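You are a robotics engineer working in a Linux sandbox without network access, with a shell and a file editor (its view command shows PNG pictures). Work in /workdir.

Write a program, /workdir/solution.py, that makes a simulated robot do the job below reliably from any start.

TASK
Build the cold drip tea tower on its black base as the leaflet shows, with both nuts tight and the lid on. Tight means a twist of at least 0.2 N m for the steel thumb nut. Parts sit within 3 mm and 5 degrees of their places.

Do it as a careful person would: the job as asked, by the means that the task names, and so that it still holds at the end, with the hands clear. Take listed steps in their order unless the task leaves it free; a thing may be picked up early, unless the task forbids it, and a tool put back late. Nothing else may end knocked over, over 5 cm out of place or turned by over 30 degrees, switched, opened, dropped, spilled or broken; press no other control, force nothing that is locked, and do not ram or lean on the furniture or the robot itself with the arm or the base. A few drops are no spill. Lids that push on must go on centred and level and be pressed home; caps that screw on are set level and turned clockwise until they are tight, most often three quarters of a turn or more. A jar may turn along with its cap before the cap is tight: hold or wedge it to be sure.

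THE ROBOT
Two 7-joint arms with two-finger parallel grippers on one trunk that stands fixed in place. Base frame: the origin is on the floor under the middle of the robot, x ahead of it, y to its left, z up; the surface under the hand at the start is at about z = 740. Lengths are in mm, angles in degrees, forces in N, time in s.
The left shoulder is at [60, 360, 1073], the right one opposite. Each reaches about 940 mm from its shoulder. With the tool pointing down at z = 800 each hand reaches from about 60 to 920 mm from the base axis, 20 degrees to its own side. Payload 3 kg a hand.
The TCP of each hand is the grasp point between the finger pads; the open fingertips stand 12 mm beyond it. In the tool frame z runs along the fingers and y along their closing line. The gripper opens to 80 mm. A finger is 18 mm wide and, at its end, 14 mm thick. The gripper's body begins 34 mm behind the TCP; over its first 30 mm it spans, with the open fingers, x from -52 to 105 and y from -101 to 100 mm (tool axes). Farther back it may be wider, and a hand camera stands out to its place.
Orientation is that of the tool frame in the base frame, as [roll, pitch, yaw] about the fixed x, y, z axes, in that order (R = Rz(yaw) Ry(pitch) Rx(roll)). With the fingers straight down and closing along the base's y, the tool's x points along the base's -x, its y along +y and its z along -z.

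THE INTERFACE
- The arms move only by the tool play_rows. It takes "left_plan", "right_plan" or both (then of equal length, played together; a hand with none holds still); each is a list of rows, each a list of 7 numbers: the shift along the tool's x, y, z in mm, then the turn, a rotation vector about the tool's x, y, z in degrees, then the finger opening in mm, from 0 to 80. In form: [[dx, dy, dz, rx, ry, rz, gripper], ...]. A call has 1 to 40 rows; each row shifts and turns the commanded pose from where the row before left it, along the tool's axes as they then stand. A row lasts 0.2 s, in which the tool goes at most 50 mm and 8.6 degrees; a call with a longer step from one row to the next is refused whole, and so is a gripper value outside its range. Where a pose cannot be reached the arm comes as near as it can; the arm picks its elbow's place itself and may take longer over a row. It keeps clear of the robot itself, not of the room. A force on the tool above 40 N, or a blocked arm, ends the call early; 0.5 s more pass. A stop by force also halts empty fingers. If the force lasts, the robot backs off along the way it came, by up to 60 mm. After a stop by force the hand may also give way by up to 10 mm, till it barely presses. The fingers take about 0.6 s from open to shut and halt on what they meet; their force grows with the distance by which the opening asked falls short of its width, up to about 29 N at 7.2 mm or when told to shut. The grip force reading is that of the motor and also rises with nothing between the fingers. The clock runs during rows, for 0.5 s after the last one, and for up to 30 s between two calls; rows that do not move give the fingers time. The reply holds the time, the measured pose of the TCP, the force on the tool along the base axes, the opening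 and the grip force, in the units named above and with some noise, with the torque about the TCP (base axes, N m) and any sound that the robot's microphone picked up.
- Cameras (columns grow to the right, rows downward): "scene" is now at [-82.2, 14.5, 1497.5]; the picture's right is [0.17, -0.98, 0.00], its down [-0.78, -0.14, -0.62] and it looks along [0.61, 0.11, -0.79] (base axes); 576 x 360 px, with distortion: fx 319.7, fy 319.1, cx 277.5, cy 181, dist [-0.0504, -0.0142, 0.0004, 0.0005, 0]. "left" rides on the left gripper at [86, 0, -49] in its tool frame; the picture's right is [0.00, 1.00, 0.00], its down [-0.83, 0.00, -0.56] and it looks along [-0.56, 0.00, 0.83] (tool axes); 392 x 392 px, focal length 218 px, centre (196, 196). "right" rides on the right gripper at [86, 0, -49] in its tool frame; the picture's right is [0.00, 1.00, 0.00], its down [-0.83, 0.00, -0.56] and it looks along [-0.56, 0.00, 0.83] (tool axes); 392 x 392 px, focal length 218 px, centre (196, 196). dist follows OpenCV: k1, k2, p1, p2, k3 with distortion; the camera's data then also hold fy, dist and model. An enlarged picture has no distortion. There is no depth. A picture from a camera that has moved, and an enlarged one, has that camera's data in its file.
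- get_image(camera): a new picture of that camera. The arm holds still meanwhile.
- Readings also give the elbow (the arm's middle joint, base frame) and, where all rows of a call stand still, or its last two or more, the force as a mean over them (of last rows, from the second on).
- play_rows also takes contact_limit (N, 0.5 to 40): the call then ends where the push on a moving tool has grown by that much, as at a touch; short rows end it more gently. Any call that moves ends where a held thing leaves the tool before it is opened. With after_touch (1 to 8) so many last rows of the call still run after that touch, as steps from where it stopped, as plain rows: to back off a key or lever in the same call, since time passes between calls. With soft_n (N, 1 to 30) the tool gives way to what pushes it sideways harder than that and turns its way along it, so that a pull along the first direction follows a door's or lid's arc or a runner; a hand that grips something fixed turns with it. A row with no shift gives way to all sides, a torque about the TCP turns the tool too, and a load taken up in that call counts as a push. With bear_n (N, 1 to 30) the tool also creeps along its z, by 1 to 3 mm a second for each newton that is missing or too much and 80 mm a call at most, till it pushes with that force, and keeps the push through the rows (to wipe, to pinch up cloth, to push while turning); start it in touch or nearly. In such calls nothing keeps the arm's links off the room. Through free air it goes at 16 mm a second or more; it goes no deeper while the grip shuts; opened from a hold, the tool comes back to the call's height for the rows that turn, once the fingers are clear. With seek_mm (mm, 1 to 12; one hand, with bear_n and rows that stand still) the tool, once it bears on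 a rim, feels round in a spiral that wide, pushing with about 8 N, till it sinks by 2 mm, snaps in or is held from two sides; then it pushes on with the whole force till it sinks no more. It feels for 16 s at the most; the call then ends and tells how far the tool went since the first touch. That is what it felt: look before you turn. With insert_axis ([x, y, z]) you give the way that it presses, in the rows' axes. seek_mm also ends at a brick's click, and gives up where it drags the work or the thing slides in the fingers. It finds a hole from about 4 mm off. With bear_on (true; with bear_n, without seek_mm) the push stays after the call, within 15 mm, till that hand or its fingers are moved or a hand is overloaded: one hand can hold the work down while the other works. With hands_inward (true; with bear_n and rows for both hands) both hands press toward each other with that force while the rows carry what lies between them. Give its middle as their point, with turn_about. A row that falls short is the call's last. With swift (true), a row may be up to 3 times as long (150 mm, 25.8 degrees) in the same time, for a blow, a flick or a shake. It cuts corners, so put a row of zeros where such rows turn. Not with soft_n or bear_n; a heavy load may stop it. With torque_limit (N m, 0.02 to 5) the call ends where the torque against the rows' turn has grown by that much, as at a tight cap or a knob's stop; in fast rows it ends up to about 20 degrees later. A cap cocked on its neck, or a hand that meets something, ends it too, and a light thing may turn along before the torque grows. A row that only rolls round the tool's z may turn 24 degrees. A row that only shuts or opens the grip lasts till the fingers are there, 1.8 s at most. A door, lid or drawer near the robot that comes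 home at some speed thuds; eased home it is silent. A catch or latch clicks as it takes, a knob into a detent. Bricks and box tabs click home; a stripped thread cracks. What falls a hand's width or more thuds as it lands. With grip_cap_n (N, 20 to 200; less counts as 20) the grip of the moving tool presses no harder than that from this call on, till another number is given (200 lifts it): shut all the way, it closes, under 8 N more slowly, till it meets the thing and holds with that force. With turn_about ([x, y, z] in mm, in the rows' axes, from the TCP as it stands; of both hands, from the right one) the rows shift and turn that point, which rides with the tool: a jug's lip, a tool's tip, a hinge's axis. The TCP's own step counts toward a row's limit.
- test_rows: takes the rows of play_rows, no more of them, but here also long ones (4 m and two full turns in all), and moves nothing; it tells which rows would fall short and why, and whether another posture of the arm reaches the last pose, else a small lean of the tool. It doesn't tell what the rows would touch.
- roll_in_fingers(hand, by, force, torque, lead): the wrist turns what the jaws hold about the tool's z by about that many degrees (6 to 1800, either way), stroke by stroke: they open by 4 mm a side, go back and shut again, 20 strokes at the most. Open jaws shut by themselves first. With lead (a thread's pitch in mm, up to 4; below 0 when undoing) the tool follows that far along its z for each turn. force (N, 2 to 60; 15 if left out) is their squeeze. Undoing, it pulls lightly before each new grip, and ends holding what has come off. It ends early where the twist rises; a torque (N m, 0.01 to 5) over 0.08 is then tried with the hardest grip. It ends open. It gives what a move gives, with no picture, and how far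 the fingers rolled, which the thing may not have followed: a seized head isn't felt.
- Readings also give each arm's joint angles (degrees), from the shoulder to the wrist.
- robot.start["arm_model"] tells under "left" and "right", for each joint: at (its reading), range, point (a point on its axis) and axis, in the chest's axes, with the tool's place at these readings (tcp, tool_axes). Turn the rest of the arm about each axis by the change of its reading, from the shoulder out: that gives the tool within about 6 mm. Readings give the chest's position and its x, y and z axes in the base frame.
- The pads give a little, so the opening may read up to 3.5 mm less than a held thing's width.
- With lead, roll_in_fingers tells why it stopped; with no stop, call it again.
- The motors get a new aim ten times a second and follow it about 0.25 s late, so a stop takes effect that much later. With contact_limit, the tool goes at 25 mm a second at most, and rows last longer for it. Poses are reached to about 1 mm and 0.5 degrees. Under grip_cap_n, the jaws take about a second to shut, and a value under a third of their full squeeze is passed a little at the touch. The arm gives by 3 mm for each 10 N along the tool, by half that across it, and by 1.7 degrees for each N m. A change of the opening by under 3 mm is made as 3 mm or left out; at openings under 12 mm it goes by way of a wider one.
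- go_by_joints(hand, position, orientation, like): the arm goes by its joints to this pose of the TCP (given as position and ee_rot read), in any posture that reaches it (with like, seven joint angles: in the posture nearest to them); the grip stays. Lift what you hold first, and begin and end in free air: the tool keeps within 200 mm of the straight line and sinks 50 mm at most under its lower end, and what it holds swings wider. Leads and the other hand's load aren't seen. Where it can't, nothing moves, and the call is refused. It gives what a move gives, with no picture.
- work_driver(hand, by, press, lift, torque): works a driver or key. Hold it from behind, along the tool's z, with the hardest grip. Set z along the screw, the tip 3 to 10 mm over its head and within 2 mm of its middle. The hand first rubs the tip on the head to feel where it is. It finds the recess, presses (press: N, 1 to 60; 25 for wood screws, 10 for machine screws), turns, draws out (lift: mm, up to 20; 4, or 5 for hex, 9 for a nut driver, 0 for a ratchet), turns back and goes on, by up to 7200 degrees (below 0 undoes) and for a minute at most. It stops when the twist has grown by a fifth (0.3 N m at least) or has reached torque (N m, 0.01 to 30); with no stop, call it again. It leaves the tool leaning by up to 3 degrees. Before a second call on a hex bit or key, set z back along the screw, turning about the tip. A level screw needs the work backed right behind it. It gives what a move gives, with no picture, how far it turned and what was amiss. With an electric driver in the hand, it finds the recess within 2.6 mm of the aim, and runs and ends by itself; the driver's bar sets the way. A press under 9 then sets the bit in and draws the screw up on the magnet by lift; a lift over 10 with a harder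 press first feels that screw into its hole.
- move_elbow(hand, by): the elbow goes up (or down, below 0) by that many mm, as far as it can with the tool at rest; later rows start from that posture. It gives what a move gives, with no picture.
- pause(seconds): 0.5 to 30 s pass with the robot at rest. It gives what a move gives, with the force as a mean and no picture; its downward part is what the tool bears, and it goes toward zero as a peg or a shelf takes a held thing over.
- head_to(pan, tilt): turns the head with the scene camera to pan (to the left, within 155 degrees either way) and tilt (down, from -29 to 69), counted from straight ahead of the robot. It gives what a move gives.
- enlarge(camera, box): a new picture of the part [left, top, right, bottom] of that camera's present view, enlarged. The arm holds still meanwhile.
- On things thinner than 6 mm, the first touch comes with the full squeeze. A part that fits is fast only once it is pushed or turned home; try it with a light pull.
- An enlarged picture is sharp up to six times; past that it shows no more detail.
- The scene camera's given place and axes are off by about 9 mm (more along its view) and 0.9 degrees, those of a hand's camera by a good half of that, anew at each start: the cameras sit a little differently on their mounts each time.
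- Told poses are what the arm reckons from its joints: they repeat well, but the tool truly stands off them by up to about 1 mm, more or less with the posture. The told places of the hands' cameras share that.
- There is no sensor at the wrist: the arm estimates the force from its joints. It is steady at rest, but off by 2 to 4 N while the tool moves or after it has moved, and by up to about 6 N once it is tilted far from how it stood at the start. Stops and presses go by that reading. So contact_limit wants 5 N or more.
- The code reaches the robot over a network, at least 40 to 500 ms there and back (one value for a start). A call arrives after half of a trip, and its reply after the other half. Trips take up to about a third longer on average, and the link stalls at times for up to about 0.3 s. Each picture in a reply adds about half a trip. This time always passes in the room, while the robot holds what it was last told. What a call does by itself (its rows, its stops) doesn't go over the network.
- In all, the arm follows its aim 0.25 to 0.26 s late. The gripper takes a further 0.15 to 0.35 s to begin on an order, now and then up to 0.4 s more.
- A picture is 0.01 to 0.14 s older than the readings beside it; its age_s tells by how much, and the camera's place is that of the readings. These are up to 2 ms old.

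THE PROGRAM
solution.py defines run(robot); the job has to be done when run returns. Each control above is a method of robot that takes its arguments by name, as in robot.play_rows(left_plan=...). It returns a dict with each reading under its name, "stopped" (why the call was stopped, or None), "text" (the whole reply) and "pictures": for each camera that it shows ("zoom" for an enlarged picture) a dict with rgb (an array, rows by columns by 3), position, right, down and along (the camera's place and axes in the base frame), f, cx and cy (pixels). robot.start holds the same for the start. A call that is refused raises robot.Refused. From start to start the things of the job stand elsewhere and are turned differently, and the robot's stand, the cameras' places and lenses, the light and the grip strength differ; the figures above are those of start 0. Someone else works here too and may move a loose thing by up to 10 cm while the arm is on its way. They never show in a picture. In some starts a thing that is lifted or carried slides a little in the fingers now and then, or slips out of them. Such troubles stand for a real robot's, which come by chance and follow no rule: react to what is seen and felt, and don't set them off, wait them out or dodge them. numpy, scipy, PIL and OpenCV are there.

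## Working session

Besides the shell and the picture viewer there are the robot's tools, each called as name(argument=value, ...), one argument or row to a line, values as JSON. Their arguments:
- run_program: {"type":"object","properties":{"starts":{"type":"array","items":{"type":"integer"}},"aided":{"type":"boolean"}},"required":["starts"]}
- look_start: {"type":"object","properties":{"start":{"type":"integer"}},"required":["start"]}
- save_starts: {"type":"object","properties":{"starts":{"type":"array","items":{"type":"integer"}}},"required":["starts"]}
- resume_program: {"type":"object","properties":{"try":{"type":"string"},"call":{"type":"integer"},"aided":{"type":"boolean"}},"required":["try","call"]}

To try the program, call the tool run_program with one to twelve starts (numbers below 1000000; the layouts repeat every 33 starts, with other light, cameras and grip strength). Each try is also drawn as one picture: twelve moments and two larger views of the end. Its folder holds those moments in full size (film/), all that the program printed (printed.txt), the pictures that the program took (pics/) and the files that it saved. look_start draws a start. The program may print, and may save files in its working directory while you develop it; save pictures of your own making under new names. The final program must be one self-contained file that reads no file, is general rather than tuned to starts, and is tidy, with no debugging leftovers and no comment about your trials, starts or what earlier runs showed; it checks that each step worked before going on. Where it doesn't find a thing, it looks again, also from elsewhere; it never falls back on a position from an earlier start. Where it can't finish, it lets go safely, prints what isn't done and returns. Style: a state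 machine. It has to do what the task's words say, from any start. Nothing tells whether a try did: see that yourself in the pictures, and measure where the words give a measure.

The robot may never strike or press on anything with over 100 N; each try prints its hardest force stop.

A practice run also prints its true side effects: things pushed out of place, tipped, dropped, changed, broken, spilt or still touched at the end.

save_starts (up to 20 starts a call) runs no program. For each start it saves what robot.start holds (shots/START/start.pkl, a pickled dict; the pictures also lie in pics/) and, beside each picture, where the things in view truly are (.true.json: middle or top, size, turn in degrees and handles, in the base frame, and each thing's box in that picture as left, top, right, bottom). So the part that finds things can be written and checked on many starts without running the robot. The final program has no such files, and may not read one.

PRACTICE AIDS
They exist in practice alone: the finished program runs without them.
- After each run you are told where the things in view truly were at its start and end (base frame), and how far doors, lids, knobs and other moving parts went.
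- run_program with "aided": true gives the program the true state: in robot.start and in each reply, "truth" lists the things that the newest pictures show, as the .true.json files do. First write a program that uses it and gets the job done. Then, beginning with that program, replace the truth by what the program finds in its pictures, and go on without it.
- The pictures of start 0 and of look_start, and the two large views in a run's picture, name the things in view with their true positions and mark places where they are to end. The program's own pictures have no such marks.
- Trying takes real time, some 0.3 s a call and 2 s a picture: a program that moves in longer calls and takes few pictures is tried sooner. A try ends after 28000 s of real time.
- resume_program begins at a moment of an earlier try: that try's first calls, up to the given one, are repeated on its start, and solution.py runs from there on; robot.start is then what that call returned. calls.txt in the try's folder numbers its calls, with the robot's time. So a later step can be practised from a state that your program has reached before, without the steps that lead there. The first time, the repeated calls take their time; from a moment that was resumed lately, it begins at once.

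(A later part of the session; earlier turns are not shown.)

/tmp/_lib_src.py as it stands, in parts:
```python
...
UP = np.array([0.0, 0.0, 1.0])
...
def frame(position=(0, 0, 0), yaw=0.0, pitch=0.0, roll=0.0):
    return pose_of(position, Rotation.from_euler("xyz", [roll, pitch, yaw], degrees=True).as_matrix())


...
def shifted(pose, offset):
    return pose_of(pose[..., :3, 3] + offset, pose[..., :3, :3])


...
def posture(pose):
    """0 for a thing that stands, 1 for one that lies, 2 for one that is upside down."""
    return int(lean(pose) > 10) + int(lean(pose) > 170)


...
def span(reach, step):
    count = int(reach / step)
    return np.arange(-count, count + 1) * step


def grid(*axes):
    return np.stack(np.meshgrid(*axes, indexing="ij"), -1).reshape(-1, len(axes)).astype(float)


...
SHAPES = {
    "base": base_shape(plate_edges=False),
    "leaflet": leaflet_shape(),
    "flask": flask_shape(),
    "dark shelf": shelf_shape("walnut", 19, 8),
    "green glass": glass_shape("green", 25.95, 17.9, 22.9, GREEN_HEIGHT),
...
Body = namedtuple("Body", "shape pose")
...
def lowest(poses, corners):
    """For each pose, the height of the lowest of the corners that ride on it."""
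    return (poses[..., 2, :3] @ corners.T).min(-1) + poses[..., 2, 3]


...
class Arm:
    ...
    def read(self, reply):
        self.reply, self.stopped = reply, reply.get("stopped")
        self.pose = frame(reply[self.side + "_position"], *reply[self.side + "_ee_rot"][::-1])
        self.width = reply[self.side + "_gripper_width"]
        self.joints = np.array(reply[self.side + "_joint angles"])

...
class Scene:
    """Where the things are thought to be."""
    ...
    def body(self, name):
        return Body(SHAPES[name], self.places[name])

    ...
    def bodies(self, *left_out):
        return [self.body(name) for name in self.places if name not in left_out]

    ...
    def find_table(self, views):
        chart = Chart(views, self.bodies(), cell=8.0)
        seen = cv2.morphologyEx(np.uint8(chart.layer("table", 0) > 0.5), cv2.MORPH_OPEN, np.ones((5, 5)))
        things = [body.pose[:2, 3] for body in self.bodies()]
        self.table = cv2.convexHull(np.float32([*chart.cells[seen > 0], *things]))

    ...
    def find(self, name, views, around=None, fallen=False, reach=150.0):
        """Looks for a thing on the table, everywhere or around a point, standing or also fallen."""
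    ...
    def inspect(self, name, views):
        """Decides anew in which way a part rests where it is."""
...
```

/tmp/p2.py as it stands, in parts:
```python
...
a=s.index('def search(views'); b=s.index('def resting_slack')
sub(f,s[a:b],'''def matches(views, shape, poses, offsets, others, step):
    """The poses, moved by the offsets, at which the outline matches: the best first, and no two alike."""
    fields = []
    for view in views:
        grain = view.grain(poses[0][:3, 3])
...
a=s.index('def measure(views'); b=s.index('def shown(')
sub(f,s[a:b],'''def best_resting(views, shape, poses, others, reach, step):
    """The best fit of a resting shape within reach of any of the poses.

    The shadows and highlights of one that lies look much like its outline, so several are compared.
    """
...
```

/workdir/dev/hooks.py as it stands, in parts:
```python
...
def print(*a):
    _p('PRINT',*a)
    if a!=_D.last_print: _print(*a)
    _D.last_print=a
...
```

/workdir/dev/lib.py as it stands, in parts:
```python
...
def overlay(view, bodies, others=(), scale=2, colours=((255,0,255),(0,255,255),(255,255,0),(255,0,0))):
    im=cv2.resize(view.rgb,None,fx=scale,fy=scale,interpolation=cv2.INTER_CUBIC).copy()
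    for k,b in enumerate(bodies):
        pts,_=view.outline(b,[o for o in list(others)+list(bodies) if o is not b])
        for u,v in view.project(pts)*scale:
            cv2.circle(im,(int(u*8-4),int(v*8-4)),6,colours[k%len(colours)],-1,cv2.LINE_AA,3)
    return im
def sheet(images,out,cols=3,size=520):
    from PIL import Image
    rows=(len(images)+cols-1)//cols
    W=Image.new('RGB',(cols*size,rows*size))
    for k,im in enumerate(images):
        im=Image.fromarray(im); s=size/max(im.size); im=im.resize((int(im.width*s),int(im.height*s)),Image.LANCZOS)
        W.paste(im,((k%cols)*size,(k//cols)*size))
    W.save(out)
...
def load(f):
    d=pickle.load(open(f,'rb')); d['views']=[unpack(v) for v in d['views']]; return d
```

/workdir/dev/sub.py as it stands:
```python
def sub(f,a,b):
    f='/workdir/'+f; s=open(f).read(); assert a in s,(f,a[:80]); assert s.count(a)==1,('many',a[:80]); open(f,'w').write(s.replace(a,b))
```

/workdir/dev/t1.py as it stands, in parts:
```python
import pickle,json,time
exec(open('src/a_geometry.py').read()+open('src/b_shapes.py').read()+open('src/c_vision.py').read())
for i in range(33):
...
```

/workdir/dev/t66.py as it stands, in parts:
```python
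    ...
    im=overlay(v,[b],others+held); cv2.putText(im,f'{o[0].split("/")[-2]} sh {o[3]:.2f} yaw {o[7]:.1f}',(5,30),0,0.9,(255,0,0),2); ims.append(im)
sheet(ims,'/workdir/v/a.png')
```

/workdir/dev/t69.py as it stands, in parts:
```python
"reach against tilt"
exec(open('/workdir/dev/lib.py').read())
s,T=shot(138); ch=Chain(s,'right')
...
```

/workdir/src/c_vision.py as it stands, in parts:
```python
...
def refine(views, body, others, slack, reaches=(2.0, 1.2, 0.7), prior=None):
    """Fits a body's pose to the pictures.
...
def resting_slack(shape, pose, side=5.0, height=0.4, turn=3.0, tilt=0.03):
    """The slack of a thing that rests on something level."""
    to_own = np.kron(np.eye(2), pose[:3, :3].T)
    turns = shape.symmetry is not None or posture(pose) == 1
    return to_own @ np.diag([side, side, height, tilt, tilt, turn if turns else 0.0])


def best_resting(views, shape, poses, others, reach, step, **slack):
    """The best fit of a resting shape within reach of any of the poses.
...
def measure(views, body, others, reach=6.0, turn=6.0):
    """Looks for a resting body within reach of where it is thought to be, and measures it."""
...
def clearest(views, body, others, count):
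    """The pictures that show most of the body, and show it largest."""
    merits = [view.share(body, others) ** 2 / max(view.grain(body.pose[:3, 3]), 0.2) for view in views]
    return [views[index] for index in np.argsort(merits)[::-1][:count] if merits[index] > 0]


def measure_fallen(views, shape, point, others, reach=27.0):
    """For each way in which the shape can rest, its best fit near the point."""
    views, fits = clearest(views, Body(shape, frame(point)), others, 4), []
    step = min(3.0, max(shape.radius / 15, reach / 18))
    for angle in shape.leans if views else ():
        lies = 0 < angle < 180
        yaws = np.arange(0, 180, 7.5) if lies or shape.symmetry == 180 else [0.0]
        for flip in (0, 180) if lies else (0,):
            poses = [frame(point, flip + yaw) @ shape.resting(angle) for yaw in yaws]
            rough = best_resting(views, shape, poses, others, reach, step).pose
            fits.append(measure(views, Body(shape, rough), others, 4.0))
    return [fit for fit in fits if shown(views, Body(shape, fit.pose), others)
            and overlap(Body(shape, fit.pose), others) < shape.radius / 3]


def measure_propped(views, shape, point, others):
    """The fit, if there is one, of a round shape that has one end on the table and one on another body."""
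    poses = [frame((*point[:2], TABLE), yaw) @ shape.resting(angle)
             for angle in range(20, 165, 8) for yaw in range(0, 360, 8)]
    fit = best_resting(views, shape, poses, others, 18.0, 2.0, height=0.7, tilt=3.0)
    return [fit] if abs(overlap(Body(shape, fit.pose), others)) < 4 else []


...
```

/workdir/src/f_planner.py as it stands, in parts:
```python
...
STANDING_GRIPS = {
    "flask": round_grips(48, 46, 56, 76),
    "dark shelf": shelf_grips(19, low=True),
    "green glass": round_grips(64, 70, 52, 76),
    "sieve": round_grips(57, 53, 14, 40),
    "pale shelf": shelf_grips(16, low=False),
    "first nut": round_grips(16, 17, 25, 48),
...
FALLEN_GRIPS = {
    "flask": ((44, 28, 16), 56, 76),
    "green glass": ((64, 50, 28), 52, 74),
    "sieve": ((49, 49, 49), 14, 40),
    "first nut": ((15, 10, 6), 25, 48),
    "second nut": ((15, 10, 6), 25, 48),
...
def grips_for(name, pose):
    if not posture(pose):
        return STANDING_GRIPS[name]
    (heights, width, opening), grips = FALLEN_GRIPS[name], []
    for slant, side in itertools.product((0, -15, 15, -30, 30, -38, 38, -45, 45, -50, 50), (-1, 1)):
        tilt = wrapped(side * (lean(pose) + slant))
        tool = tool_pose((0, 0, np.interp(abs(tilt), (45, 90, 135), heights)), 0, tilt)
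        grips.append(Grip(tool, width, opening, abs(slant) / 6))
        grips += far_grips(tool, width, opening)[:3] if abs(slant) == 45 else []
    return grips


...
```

```bash
cd /workdir && export OMP_NUM_THREADS=1 && mkdir -p finals/src_v4a && cp src/*.py finals/src_v4a/ && cat > /tmp/p.py <<'EOF'
exec(open('/workdir/dev/sub.py').read())
sub('src/c_vision.py','''            fits.append(measure(views, Body(shape, rough), others, 4.0))
    return [fit''','''            fits.append(measure(views, Body(shape, rough), others, 4.0))
    if shape.symmetry == 180 and fits and 0.2 < fits[0].quality < 0.85:
        fits.append(measure_tilted(views, Body(shape, fits[0].pose), others))
    return [fit''')
sub('src/c_vision.py','''def measure_propped(views''','''def measure_tilted(views, body, others):
    """The fit of a board that lies about there, but with one edge raised by another body."""
    shape, level = body
    poses = [level @ frame((0, 0, 0), *angles) for angles in grid(span(4, 4), span(16, 4), span(24, 8))]
    poses = [shifted(pose, (level[2, 3] - lowest(pose, shape.corners)) * UP) for pose in poses]
    rough = best_resting(views, shape, poses, others, 24.0, 3.0, height=0.7, tilt=3.0).pose
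    return refine(views, Body(shape, rough), others, resting_slack(shape, rough, height=2.0, tilt=3.0))


def measure_propped(views''')
sub('src/f_planner.py','''    if not posture(pose):
        return STANDING_GRIPS[name]
''','''    if not posture(pose) or name not in FALLEN_GRIPS:
        return STANDING_GRIPS[name]
''')
EOF
python3 /tmp/p.py; cat > dev/t72.py <<'EOF'
"tilted shelf"
exec(open('/workdir/dev/lib.py').read())
ims=[]
for f in sys.argv[1:]:
    d=load(f); sc=Scene(); sc.places,sc.built=dict(d.get('before',d['places'])),d['built']; name=d.get('name','pale shelf')
    t=time.time()
    if 'survey' in f:
        del sc.places[name]; sc.table=None; sc.find_table(d['views']); sc.disturbed=True; r=sc.find(name,d['views'],fallen=True)
    else: r=sc.inspect(name,d['views'])
    p=sc.places[name]; q=refine(d['views'],sc.body(name),sc.bodies(name),resting_slack(SHAPES[name],p)).quality
    print(f,r,p[:3,3],Rotation.from_matrix(p[:3,:3]).as_euler('xyz',degrees=True),'low',round(lowest(p,SHAPES[name].corners),1),'q',round(q,2),round(time.time()-t,1))
    ims.append(overlay(clearest(d['views'],sc.body(name),sc.bodies(name),1)[0],[sc.body(name)],sc.bodies(name)))
sheet(ims,'/workdir/v/a.png',3,520)
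EOF
python3 dev/t72.py runs/040_start144/d0{64_survey,65_measure,68_measure,69_measure,70_measure,77_measure}.pkl
```

```text
runs/040_start144/d064_survey.pkl True [459.19 -70.24 746.45] [-14.95   0.11 149.2 ] low 738.8 q 0.94 22.7
runs/040_start144/d065_measure.pkl True [458.9  -69.62 746.44] [-14.59  -0.43 149.2 ] low 738.5 q 0.86 1.8
runs/040_start144/d068_measure.pkl True [458.67 -69.68 747.05] [-15.13  -0.23 149.23] low 739.2 q 0.99 1.9
runs/040_start144/d069_measure.pkl True [458.75 -69.8  747.34] [-15.04  -0.17 149.2 ] low 739.6 q 0.94 1.6
runs/040_start144/d070_measure.pkl True [459.54 -69.89 746.76] [-14.87   0.18 149.23] low 739.1 q 0.88 1.9
runs/040_start144/d077_measure.pkl True [459.27 -69.84 746.88] [-15.01   0.14 149.24] low 739.2 q 0.88 1.9
```

View /workdir/v/a.png

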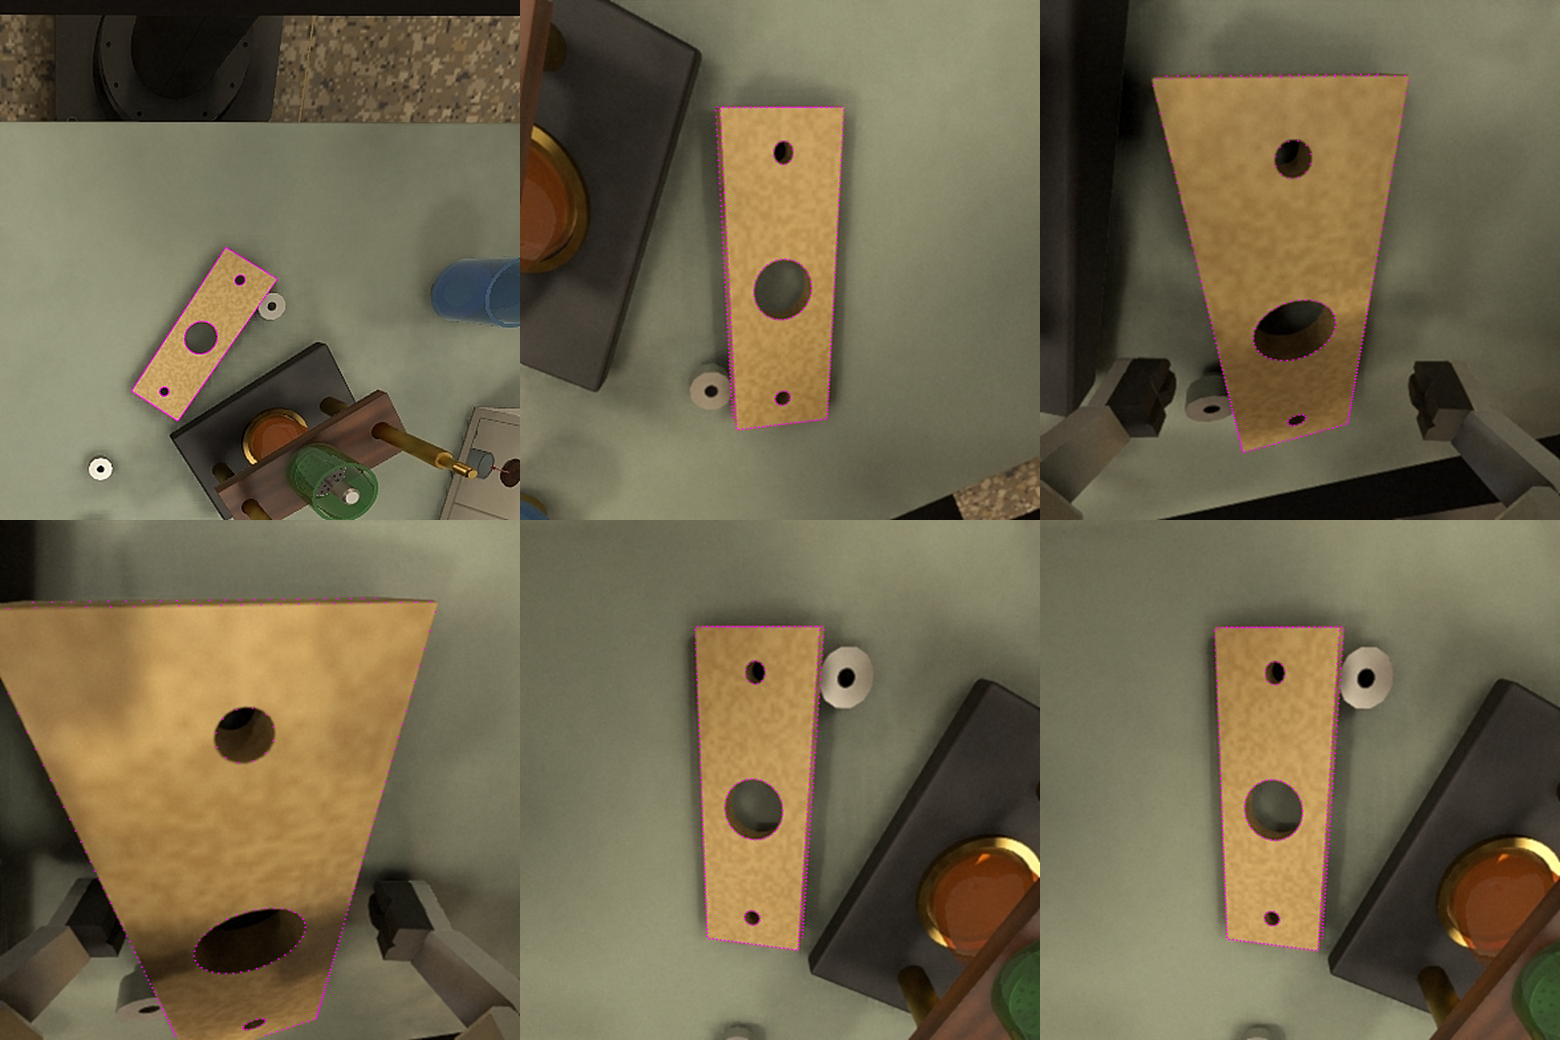

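```bash
cd /workdir && ls && wc -l src/*.py && cat src/g_task.py
```

```text
build.py
dev
finals
pics
runs
shots
solution.py
src
src_v1
start0
truth_all.txt
v
   125 src/a_geometry.py
   355 src/b_shapes.py
   492 src/c_vision.py
   341 src/d_arm.py
   226 src/e_scene.py
   296 src/f_planner.py
   480 src/g_task.py
  2315 total
# ---------------------------------------------------------------------------------------------
# The job
# ---------------------------------------------------------------------------------------------

class State(enum.Enum):
    """Each value is the name of the Builder's method for that state."""
    PARK = "park"
    FIND_BASE = "find_base"
    CALIBRATE = "calibrate"
    SURVEY = "survey"
    CHOOSE = "choose"
    APPROACH = "approach"
    GRASP = "grasp"
    LOOK_AROUND = "look_around"
    LIFT = "lift"
    SET_DOWN = "set_down"
    CARRY = "carry"
    ALIGN = "align"
    INSERT = "insert"
    DRAW_OUT = "draw_out"
    TIGHTEN = "tighten"
    SETTLE = "settle"
    RELEASE = "release"
    CHECK = "check"
    RECOVER = "recover"
    ABANDON = "abandon"
    FINISH = "finish"
    DONE = "done"


OVER_PARTS, OVER_ALL = TABLE + 100, TABLE + 285
GAP = 7.0                   # between a part and its support, for the last look
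SLIDE = 4.0                 # how far the part may slide in the fingers after that look
NUT_TORQUE, NUT_PITCH = 0.35, 1.25
WELL_PLACED, PLACED = 1.8, 3.0
MOST_TROUBLES, MOST_PICKS, MOST_REGRIPS = 9, 24, 2      # for each part
MOST_ENDINGS = 4
# Where a part is aimed, try after try, beside the measured middle of its seat.
NUDGES = ((0, 0), (0, 0), (0.9, 0), (-0.5, 0.8), (-0.5, -0.8), (-1.7, 0), (0.9, 1.5), (0.9, -1.5))
QUARTERS = [(x, y, x + 220, y + 220) for x in (0, 172) for y in (0, 172)]
# Where a hand looks at the table from: x, y outwards on its own side, z, yaw inwards, tilt.
VIEWPOINTS = ((470, 220, 1230, 0, -15), (680, 150, 1120, 0, -15), (380, 330, 1120, 60, -5),
              (640, 300, 1120, 110, -5), (420, 60, 1130, -50, -10))


class Builder:
    """The state machine: each state is a method that returns the next state."""

    def __init__(self, robot):
        self.robot, self.scene = robot, Scene()
        self.arms = [Arm(robot, "left"), Arm(robot, "right")]
        self.planner = Planner(self.scene, self.arms)
        self.steps = list(STEPS)    # those still to do
        self.count = Counter()      # of the troubles and tries with the present part
        self.arm = self.pick = None
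        self.direct = False         # whether the pick takes the part straight into the tower
        self.tight = False          # whether the present part, if a nut, has reached its torque

    def run(self):
        state = State.PARK
        while state is not State.DONE:
            try:
                state = getattr(self, state.value)()
            except (Trouble, self.robot.Refused, ArithmeticError, np.linalg.LinAlgError) as trouble:
                print(f"{state.value}, {self.step.part if self.steps else 'at the end'}: {trouble}")
                state = self.after_trouble(state)
        left = ", ".join(step.part for step in self.steps)
        print(f"Not done; these are not in the tower: {left}." if left else "The tower is built.")

    def after_trouble(self, state):
        if state in (State.ABANDON, State.FINISH):
            self.count["endings"] += 1
            return State.FINISH if self.count["endings"] < MOST_ENDINGS else State.DONE
        self.count["troubles"] += 1
        if self.count["troubles"] > MOST_TROUBLES:
            return State.ABANDON
        if state in (State.APPROACH, State.GRASP, State.LOOK_AROUND):
            self.planner.failed.append(self.pick)
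        return state if state in (State.PARK, State.FIND_BASE, State.CALIBRATE) else State.RECOVER

    @property
    def step(self):
        return self.steps[0]

    @property
    def is_nut(self):
        return kind(self.step.part) == "nut"

    @property
    def is_shelf(self):
        return kind(self.step.part) == "shelf"

    # ----- moving and looking

    def other(self, arm):
        return self.arms[arm is self.arms[0]]

    def floor(self):
        return OVER_PARTS if "leaflet" in self.scene.places else OVER_ALL

    def stow(self, arm):
        if apart(arm.pose, arm.home)[0] > 10:
            other = self.other(arm)
            cloud = np.vstack([cloud_of(self.scene.bodies()), other.chain.cloud(other.joints)])
            arm.travel(arm.home, cloud, self.floor())

    def travel(self, arm, goal):
        self.stow(self.other(arm))
        arm.travel(goal, self.planner.cloud(arm), self.floor())

    def back_off(self, arm):
        """Takes the hand and its load up, as far as the arm can, till they are clear of what is near."""
        near = "base" in self.scene.places and self.scene.over_base(arm.pose[:3, 3], 20)
        way = (self.scene.tower_top() + 23 if near else OVER_PARTS) - lowest(arm.pose, arm.corners())
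        if arm.pose[2, 3] < OVER_ALL + 60:
            arm.glide(backed(arm.aim, max(way, 25.0)), 15.0)

    def measure_load(self, view):
        """Finds out how the part sits in the fingers, and tells whether it is seen there."""
        fit = measure_held(view, self.arm.load)
        if fit.quality < 0.6:
            self.arm.refresh()
        if fit.quality > 0.4:
            self.arm.load = Body(self.arm.load.shape, fit.pose)
        return fit.quality > 0.4

    def load_in(self, view):
        """Measures the held part, and returns it where the picture shows it."""
        if not self.measure_load(view):
            raise Trouble("the part is not seen in the fingers")
        return Body(self.arm.load.shape, view.tool @ self.arm.load.pose)

    def locate_base(self, view, held=()):
        if not self.scene.locate("base", [view], held):
            raise Trouble("the base is not where it was")

    def over_seat(self, height):
        """The tool pose that holds the part's foot at this height over its support's."""
        shape, pose = self.arm.held
        return shape.aligned(self.scene.seat(self.step, height), pose) @ inverse(self.arm.load.pose)

    def height_of(self, z):
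        return z - self.scene.places[self.step.support][2, 3]

    def foot_height(self):
        return self.height_of(self.arm.held.pose[2, 3])

    def rest_height(self):
        """The lowest height to which the fingers can take the part's foot."""
        fingertips = self.height_of(lowest(self.arm.pose, finger_shape(0).corners))
        return max(self.step.seat, self.foot_height() - fingertips + self.step.rim + 1.2)

    # ----- getting ready

    def park(self):
        for arm in self.arms:
            arm.rise(max(0.0, OVER_ALL + 40 - arm.pose[2, 3]))
        for arm in self.arms:
            self.stow(arm)
        return State.FIND_BASE

    def find_base(self):
        camera = Camera()
        for pan, tilt in ((0, 50), (20, 45), (-20, 55)):
            self.robot.head_to(pan=pan, tilt=tilt)
            view = View(self.robot.get_image(camera="scene")["pictures"]["scene"], camera)
            for fit in Chart([view], [], cell=4.0).candidates(SHAPES["base"], 1):
                if fit.quality > SEEN:
                    self.scene.places["base"] = fit.pose
                    return State.CALIBRATE
        raise Trouble("the base is not seen")

    def calibrate(self):
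        """Each hand's camera finds its own mount from pictures of the base."""
        for arm in self.arms:
            sightings, base, arm.camera.mount = [], self.scene.places["base"], np.eye(4)
            for pose in self.planner.views_of_base(arm):
                self.travel(arm, pose)
                if not sightings:
                    chart = Chart([arm.look()], [], base[:2, 3] - 280, base[:2, 3] + 280)
                    fits = chart.candidates(SHAPES["base"], 1)
                    base = fits[0].pose if fits and fits[0].quality > SEEN else base
                view = arm.look(arm.frame_around(apply(base, ROUGH_BASE.corners * 1.15)))
                fit, sighting = sight_base(view, base, 25.0)
                if fit.quality > 0.6:
                    sightings.append(sighting)
                    base, miss = calibrate(arm.camera, sightings, base)
                    self.scene.places["base"] = base
            if len(sightings) < 4 or miss > 1.0:
                raise Trouble(f"the {arm.side} camera's pictures of the base do not agree")
        return State.SURVEY

    def survey(self):
        """Looks over the table, from one place after another, till every thing is found."""
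        scene, part, views = self.scene, self.step.part, []
        for index, (x, y, z, yaw, tilt) in enumerate(VIEWPOINTS):
            for arm in self.arms[::-1]:
                self.travel(arm, tool_pose((x, y * arm.outwards, z), -yaw * arm.outwards, tilt))
                views += [arm.look(box) for box in QUARTERS]
            views = [view for view in views if not view.camera.dazzled] or views
            # Fallen parts are harder to make out, so they are judged from more sides.
            if index >= scene.disturbed and scene.find_all(self.step, views):
                break
        for name in ("leaflet", part):
            if name not in scene.places:
                scene.mistakes.clear()
                raise Trouble(f"the {name} is not seen")
        return State.CHOOSE

    # ----- taking a part

    def choose(self):
        if self.step.part not in self.scene.places:
            return State.SURVEY
        self.count["picks"] += 1
        if self.count["picks"] > MOST_PICKS:
            return State.ABANDON
        self.pick, self.direct = self.planner.choose(self.step)
        self.arm = self.pick.arm
        return State.APPROACH

    def approach(self):
        """Comes over the part and looks whether it and its neighbours are as they were."""
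        arm, scene = self.arm, self.scene
        planned = dict(scene.places)
        arm.set_fingers(self.pick.grip.opening)
        self.travel(arm, backed(self.pick.pose, self.pick.lift))
        if not self.sight_part(scene.disturbed):
            return State.LOOK_AROUND
        scene.review([arm.look()])
        return State.GRASP if self.follow_part(planned) else State.CHOOSE

    def sight_part(self, may_have_fallen):
        """Measures the part from close by, and tells whether it is there."""
        name, scene = self.step.part, self.scene
        in_doubt = may_have_fallen and not scene.in_seat(self.step, scene.places[name])
        views = [self.arm.look_at(scene.body(name), room=1.6 if in_doubt else 1.1)]
        if not shown(views, scene.body(name), scene.bodies(name), 0.25):
            return True
        return scene.inspect(name, views) if in_doubt else scene.confirm(name, views)

    def follow_part(self, planned):
        """Moves the pick along with the part, and tells whether things are still much as planned."""
        before, now = planned[self.step.part], self.scene.places[self.step.part]
        turns = self.is_shelf or posture(now) == 1 or posture(now) != posture(before)
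        change = now @ inverse(before) if turns else frame((now - before)[:3, 3])
        self.pick = self.pick._replace(pose=change @ self.pick.pose)
        moved = max(apart(pose, self.scene.places[name])[0] for name, pose in planned.items())
        return max(moved, apart(change, np.eye(4))[1]) < 8

    def grasp(self):
        """Goes down to the part, with a look at it half way and one at the end, and shuts the fingers."""
        name, arm, scene = self.step.part, self.arm, self.scene
        arm.go(backed(self.pick.pose, self.pick.lift))
        up = way_out(self.pick.pose)
        for way, pace in ((35.0, 5.0), (0.0, 2.5)):
            if arm.lower([((arm.pose - self.pick.pose)[:3, 3] @ up - way, pace)], up=up):
                raise Trouble("the hand met something on its way to the part")
            planned = dict(scene.places)
            there = self.sight_part(scene.disturbed and way > 0)
            if not (there and self.follow_part(planned)):
                arm.go(backed(arm.aim, self.pick.lift - way), 25.0)
                return State.CHOOSE if there else State.LOOK_AROUND
            arm.steer(backed(self.pick.pose, way), tolerance=0.7, tries=2)
        # The fingers will centre the part between them, and leave it as it is in the other two ways.
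        pose = SHAPES[name].aligned(scene.places[name], self.pick.pose)
        planned, found = inverse(self.pick.pose) @ pose, inverse(arm.pose) @ pose
        load = Body(SHAPES[name], shifted(planned, (found - planned)[:3, 3] * [1, 0, 1]))
        if not arm.take(load, self.pick.grip):
            raise Trouble("the fingers did not shut on the part")
        del scene.places[name]
        scene.mistakes.clear()
        self.count["nudges"] = self.count["setbacks"] = 0
        return State.LIFT

    def look_around(self):
        """The part is not under the hand; it may have been moved."""
        name, scene = self.step.part, self.scene
        scene.mistakes.append(scene.middle(name))
        del scene.places[name]
        if not scene.find(name, [self.arm.look()], scene.mistakes[-1], scene.disturbed):
            raise Trouble("the part is not where it was")
        return State.CHOOSE

    def lift(self):
        """Lifts the part; one that has been taken again in its seat stays in there."""
        step, arm = self.step, self.arm
        if self.direct and self.scene.in_seat(step, arm.held.pose):
            if self.is_nut:
                return State.TIGHTEN
            arm.rise(2.0)
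            self.load_in(arm.look_at(arm.held))
            return State.INSERT
        arm.go(backed(arm.aim, self.pick.lift), 25.0)
        return State.CARRY if self.direct else State.SET_DOWN

    def set_down(self):
        """Puts the part on a free spot from which it can be taken anew."""
        step, arm, opening = self.step, self.arm, self.pick.grip.opening
        self.measure_load(arm.look_at(arm.held))
        rest = self.planner.relay(step, self.pick, arm.load, self.planner.seaters(step))
        if rest is None:
            raise Trouble("there is no free spot for the part")
        letting_go = rest.tool @ arm.load.pose
        self.travel(arm, backed(rest.tool, rest.lift))
        view = arm.look()
        doubt = 5 if self.measure_load(view) else 25
        self.scene.review([view], [arm.held])
        if overlap(Body(arm.load.shape, rest.pose), self.scene.bodies()) > -12:
            raise Trouble("the spot for the part is no longer free")
        goal, fingers = letting_go @ inverse(arm.load.pose), finger_shape(round(opening)).corners
        goal = shifted(goal, max(0.0, TABLE + 1.5 - lowest(goal, fingers)) * UP)
        arm.go(backed(goal, rest.lift))
        spare = min(4.0, lowest(goal, fingers) - TABLE - 1.5)
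        arm.lower([(rest.lift - 1 - doubt, 5.0), (1 + doubt + spare, 0.8)], up=way_out(goal))
        if arm.pose[2, 3] > goal[2, 3] + doubt:
            raise Trouble("the part met something over the table")
        self.scene.places[step.part] = rest.pose
        arm.let_go(opening)
        arm.go(backed(arm.aim, rest.lift), 25.0)
        return State.CHOOSE

    # ----- putting it into the tower

    def carry(self):
        """Brings the part over the tower and measures both."""
        step, arm, seat = self.step, self.arm, self.scene.seat(self.step)
        seated, merit = self.planner.seating(arm, step, inverse(arm.load.pose), self.pick.grip.width + 6)
        if not np.isfinite(merit) or not workable(seated):
            return State.SET_DOWN
        over = shifted(seated, (self.scene.tower_top() + 25 - seat[2, 3]) * UP)
        if self.is_shelf:
            # It would hide the posts, so it is held aside: away from the hand, or towards the arm.
            side = (seat - seated)[:3, 3] + (arm.chain.shoulder - seat[:3, 3]) / 100
            over = shifted(over, 77 * np.sign(side @ seat[:3, 1]) * seat[:3, 1])
        self.travel(arm, over)
        view = arm.look()
        self.locate_base(view, [self.load_in(view)])
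        return State.ALIGN

    def align(self):
        """Holds the part just over its seat, looks at both, and steers the one over the other."""
        step, arm, scene = self.step, self.arm, self.scene
        if self.foot_height() > step.entry + GAP + 3:
            arm.go(self.over_seat(max(step.entry + GAP, self.height_of(scene.tower_top() + 12))), 15.0)
            if arm.lower([(self.foot_height() - step.entry - GAP, 4.0)]):
                raise Trouble("the part met something over its place")
        corners = arm.load.shape.corners
        around = [apply(arm.held.pose, corners * [1.3, 1.3, 0.8]),
                  apply(scene.seat(step, step.entry - 8), corners * [1.3, 1.3, 0])]
        view = arm.look(arm.frame_around(np.vstack(around)))
        held = [self.load_in(view)]
        if not self.is_shelf and not scene.adjust(step.support, [view], held):
            self.locate_base(arm.look(), held)
        goal = shifted(self.over_seat(step.entry + GAP - 3), (*NUDGES[self.count["nudges"]], 0))
        if apart(arm.pose, goal)[0] > 12:
            raise Trouble("the part and its seat are far apart")
        arm.steer(goal, arm.load.pose[:3, 3])
        return State.INSERT

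    def insert(self):
        """Lowers the part into its seat, and tells from its height whether it has gone in."""
        step, arm, height = self.step, self.arm, self.foot_height()
        if self.is_nut:
            arm.lower([(height - step.seat, 0.7)])
            if abs(self.foot_height() - step.entry) < 2.5:
                arm.feel_in()
            if self.foot_height() < step.entry - 2.5:
                return State.TIGHTEN
        else:
            inside, nearly = min(height, step.entry - 3), self.rest_height() + 2
            caught = arm.lower([(height - inside, 0.8), (inside - nearly, max(1.0, (inside - nearly) / 30))])
            home = self.rest_height() + SLIDE
            if caught and self.is_shelf and home < self.foot_height() < step.entry - 2:
                arm.feel_in()
            if self.foot_height() < home:
                return State.SETTLE
        return State.DRAW_OUT

    def draw_out(self):
        """Lifts a part that has caught for another try; it is levelled on the way, as it may have tipped."""
        step, arm = self.step, self.arm
        for _ in range(4):
            self.measure_load(arm.look_at(arm.held))
            if arm.glide(self.over_seat(step.entry + GAP), 4.0, contact_limit=2 * TOUCH):
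                break
        self.count["nudges"] = (self.count["nudges"] + 1) % len(NUDGES)
        if not self.count["nudges"]:
            raise Trouble("the part does not go in")
        return State.ALIGN

    def tighten(self):
        step, arm = self.step, self.arm
        self.scene.places[step.part] = self.scene.seat(step)
        deepest = arm.pose[2, 3] - (self.foot_height() - step.seat) - 2.5
        for _ in range(5):
            self.tight = arm.screw(NUT_TORQUE, NUT_PITCH)
            if arm.stopped or arm.pose[2, 3] < deepest:
                break
        return State.RELEASE

    def settle(self):
        """Uses the seat's play to bring the part nearer to the tower's middle, and presses it home."""
        step, arm, rest = self.step, self.arm, self.rest_height()
        inwards = self.scene.place(step) - self.scene.seat(step)[:3, 3]
        arm.steer(shifted(self.over_seat(rest + 2), inwards / 2), arm.load.pose[:3, 3], tries=3)
        arm.lower([(self.foot_height() - rest + step.press / 2 * (rest <= step.seat), 0.6)], step.press)
        if self.foot_height() > rest + SLIDE:
            raise Trouble("the part does not go home")
        return State.RELEASE

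    def release(self):
        step, arm = self.step, self.arm
        self.scene.places[step.part] = self.scene.seat(step)
        arm.let_go(self.pick.grip.width + (16 if step.rim else 6))
        arm.rise(max(45.0, self.scene.tower_top() + 35 - arm.pose[2, 3]), 15.0)
        if self.is_nut:
            arm.unwind()
        return State.CHECK

    def check(self):
        """Measures the part against the tower; one that sits badly or is not tight is taken again."""
        step, arm, scene = self.step, self.arm, self.scene
        self.locate_base(arm.look_at(*scene.tower()))
        if not scene.find_in_tower(step, [arm.look_at(scene.body(step.part))]):
            raise Trouble("the part is not seen in its place")
        pose = scene.places[step.part]
        allowed = WELL_PLACED if self.count["regrips"] < MOST_REGRIPS else PLACED
        off = (pose[:3, 3] - scene.place(step)) * (UP if self.is_nut else 1)    # a thread centres its nut
        if length(off) > allowed or lean(pose) > 3 or self.is_nut and not self.tight:
            self.count["regrips"] += 1
            return State.CHOOSE
        scene.built.append(step.part)
        del self.steps[0]
        self.count, self.tight, self.planner.failed = Counter(), False, []
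        return State.CHOOSE if self.steps else State.FINISH

    # ----- after a trouble, and at the end

    def recover(self):
        """Backs off; a part that is still held is tried again, any other is looked for anew."""
        step, arm, scene = self.step, self.arm, self.scene
        if arm is None:
            return State.SURVEY
        arm.refresh()
        if not arm.load:
            grip = self.pick.grip
            arm.set_fingers(max(arm.opening, grip.opening if self.is_shelf else grip.width + 6))
        for each in self.arms:
            self.back_off(each)
        if arm.load:
            self.count["setbacks"] += 1
            return State.CARRY if self.direct and self.count["setbacks"] == 1 else State.SET_DOWN
        scene.disturbed = True
        scene.places.pop(step.part, None)
        if scene.over_base(arm.pose[:3, 3]):
            if scene.find_in_tower(step, [arm.look_at(Body(SHAPES[step.part], scene.seat(step)))]):
                return State.CHECK
        return State.SURVEY

    def abandon(self):
        """Gives the job up; a part that is still held is put on the table."""
        if self.arm and self.arm.load:
            self.back_off(self.arm)
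            self.set_down()
        return State.FINISH

    def finish(self):
        for arm in self.arms:
            if arm.load:
                arm.lower([(lowest(arm.pose, arm.corners()) - TABLE + 3, 3.0)])
                arm.let_go(arm.width + 10)
            self.back_off(arm)
        for arm in self.arms:
            self.stow(arm)
        return State.DONE


def run(robot):
    Builder(robot).run()
```

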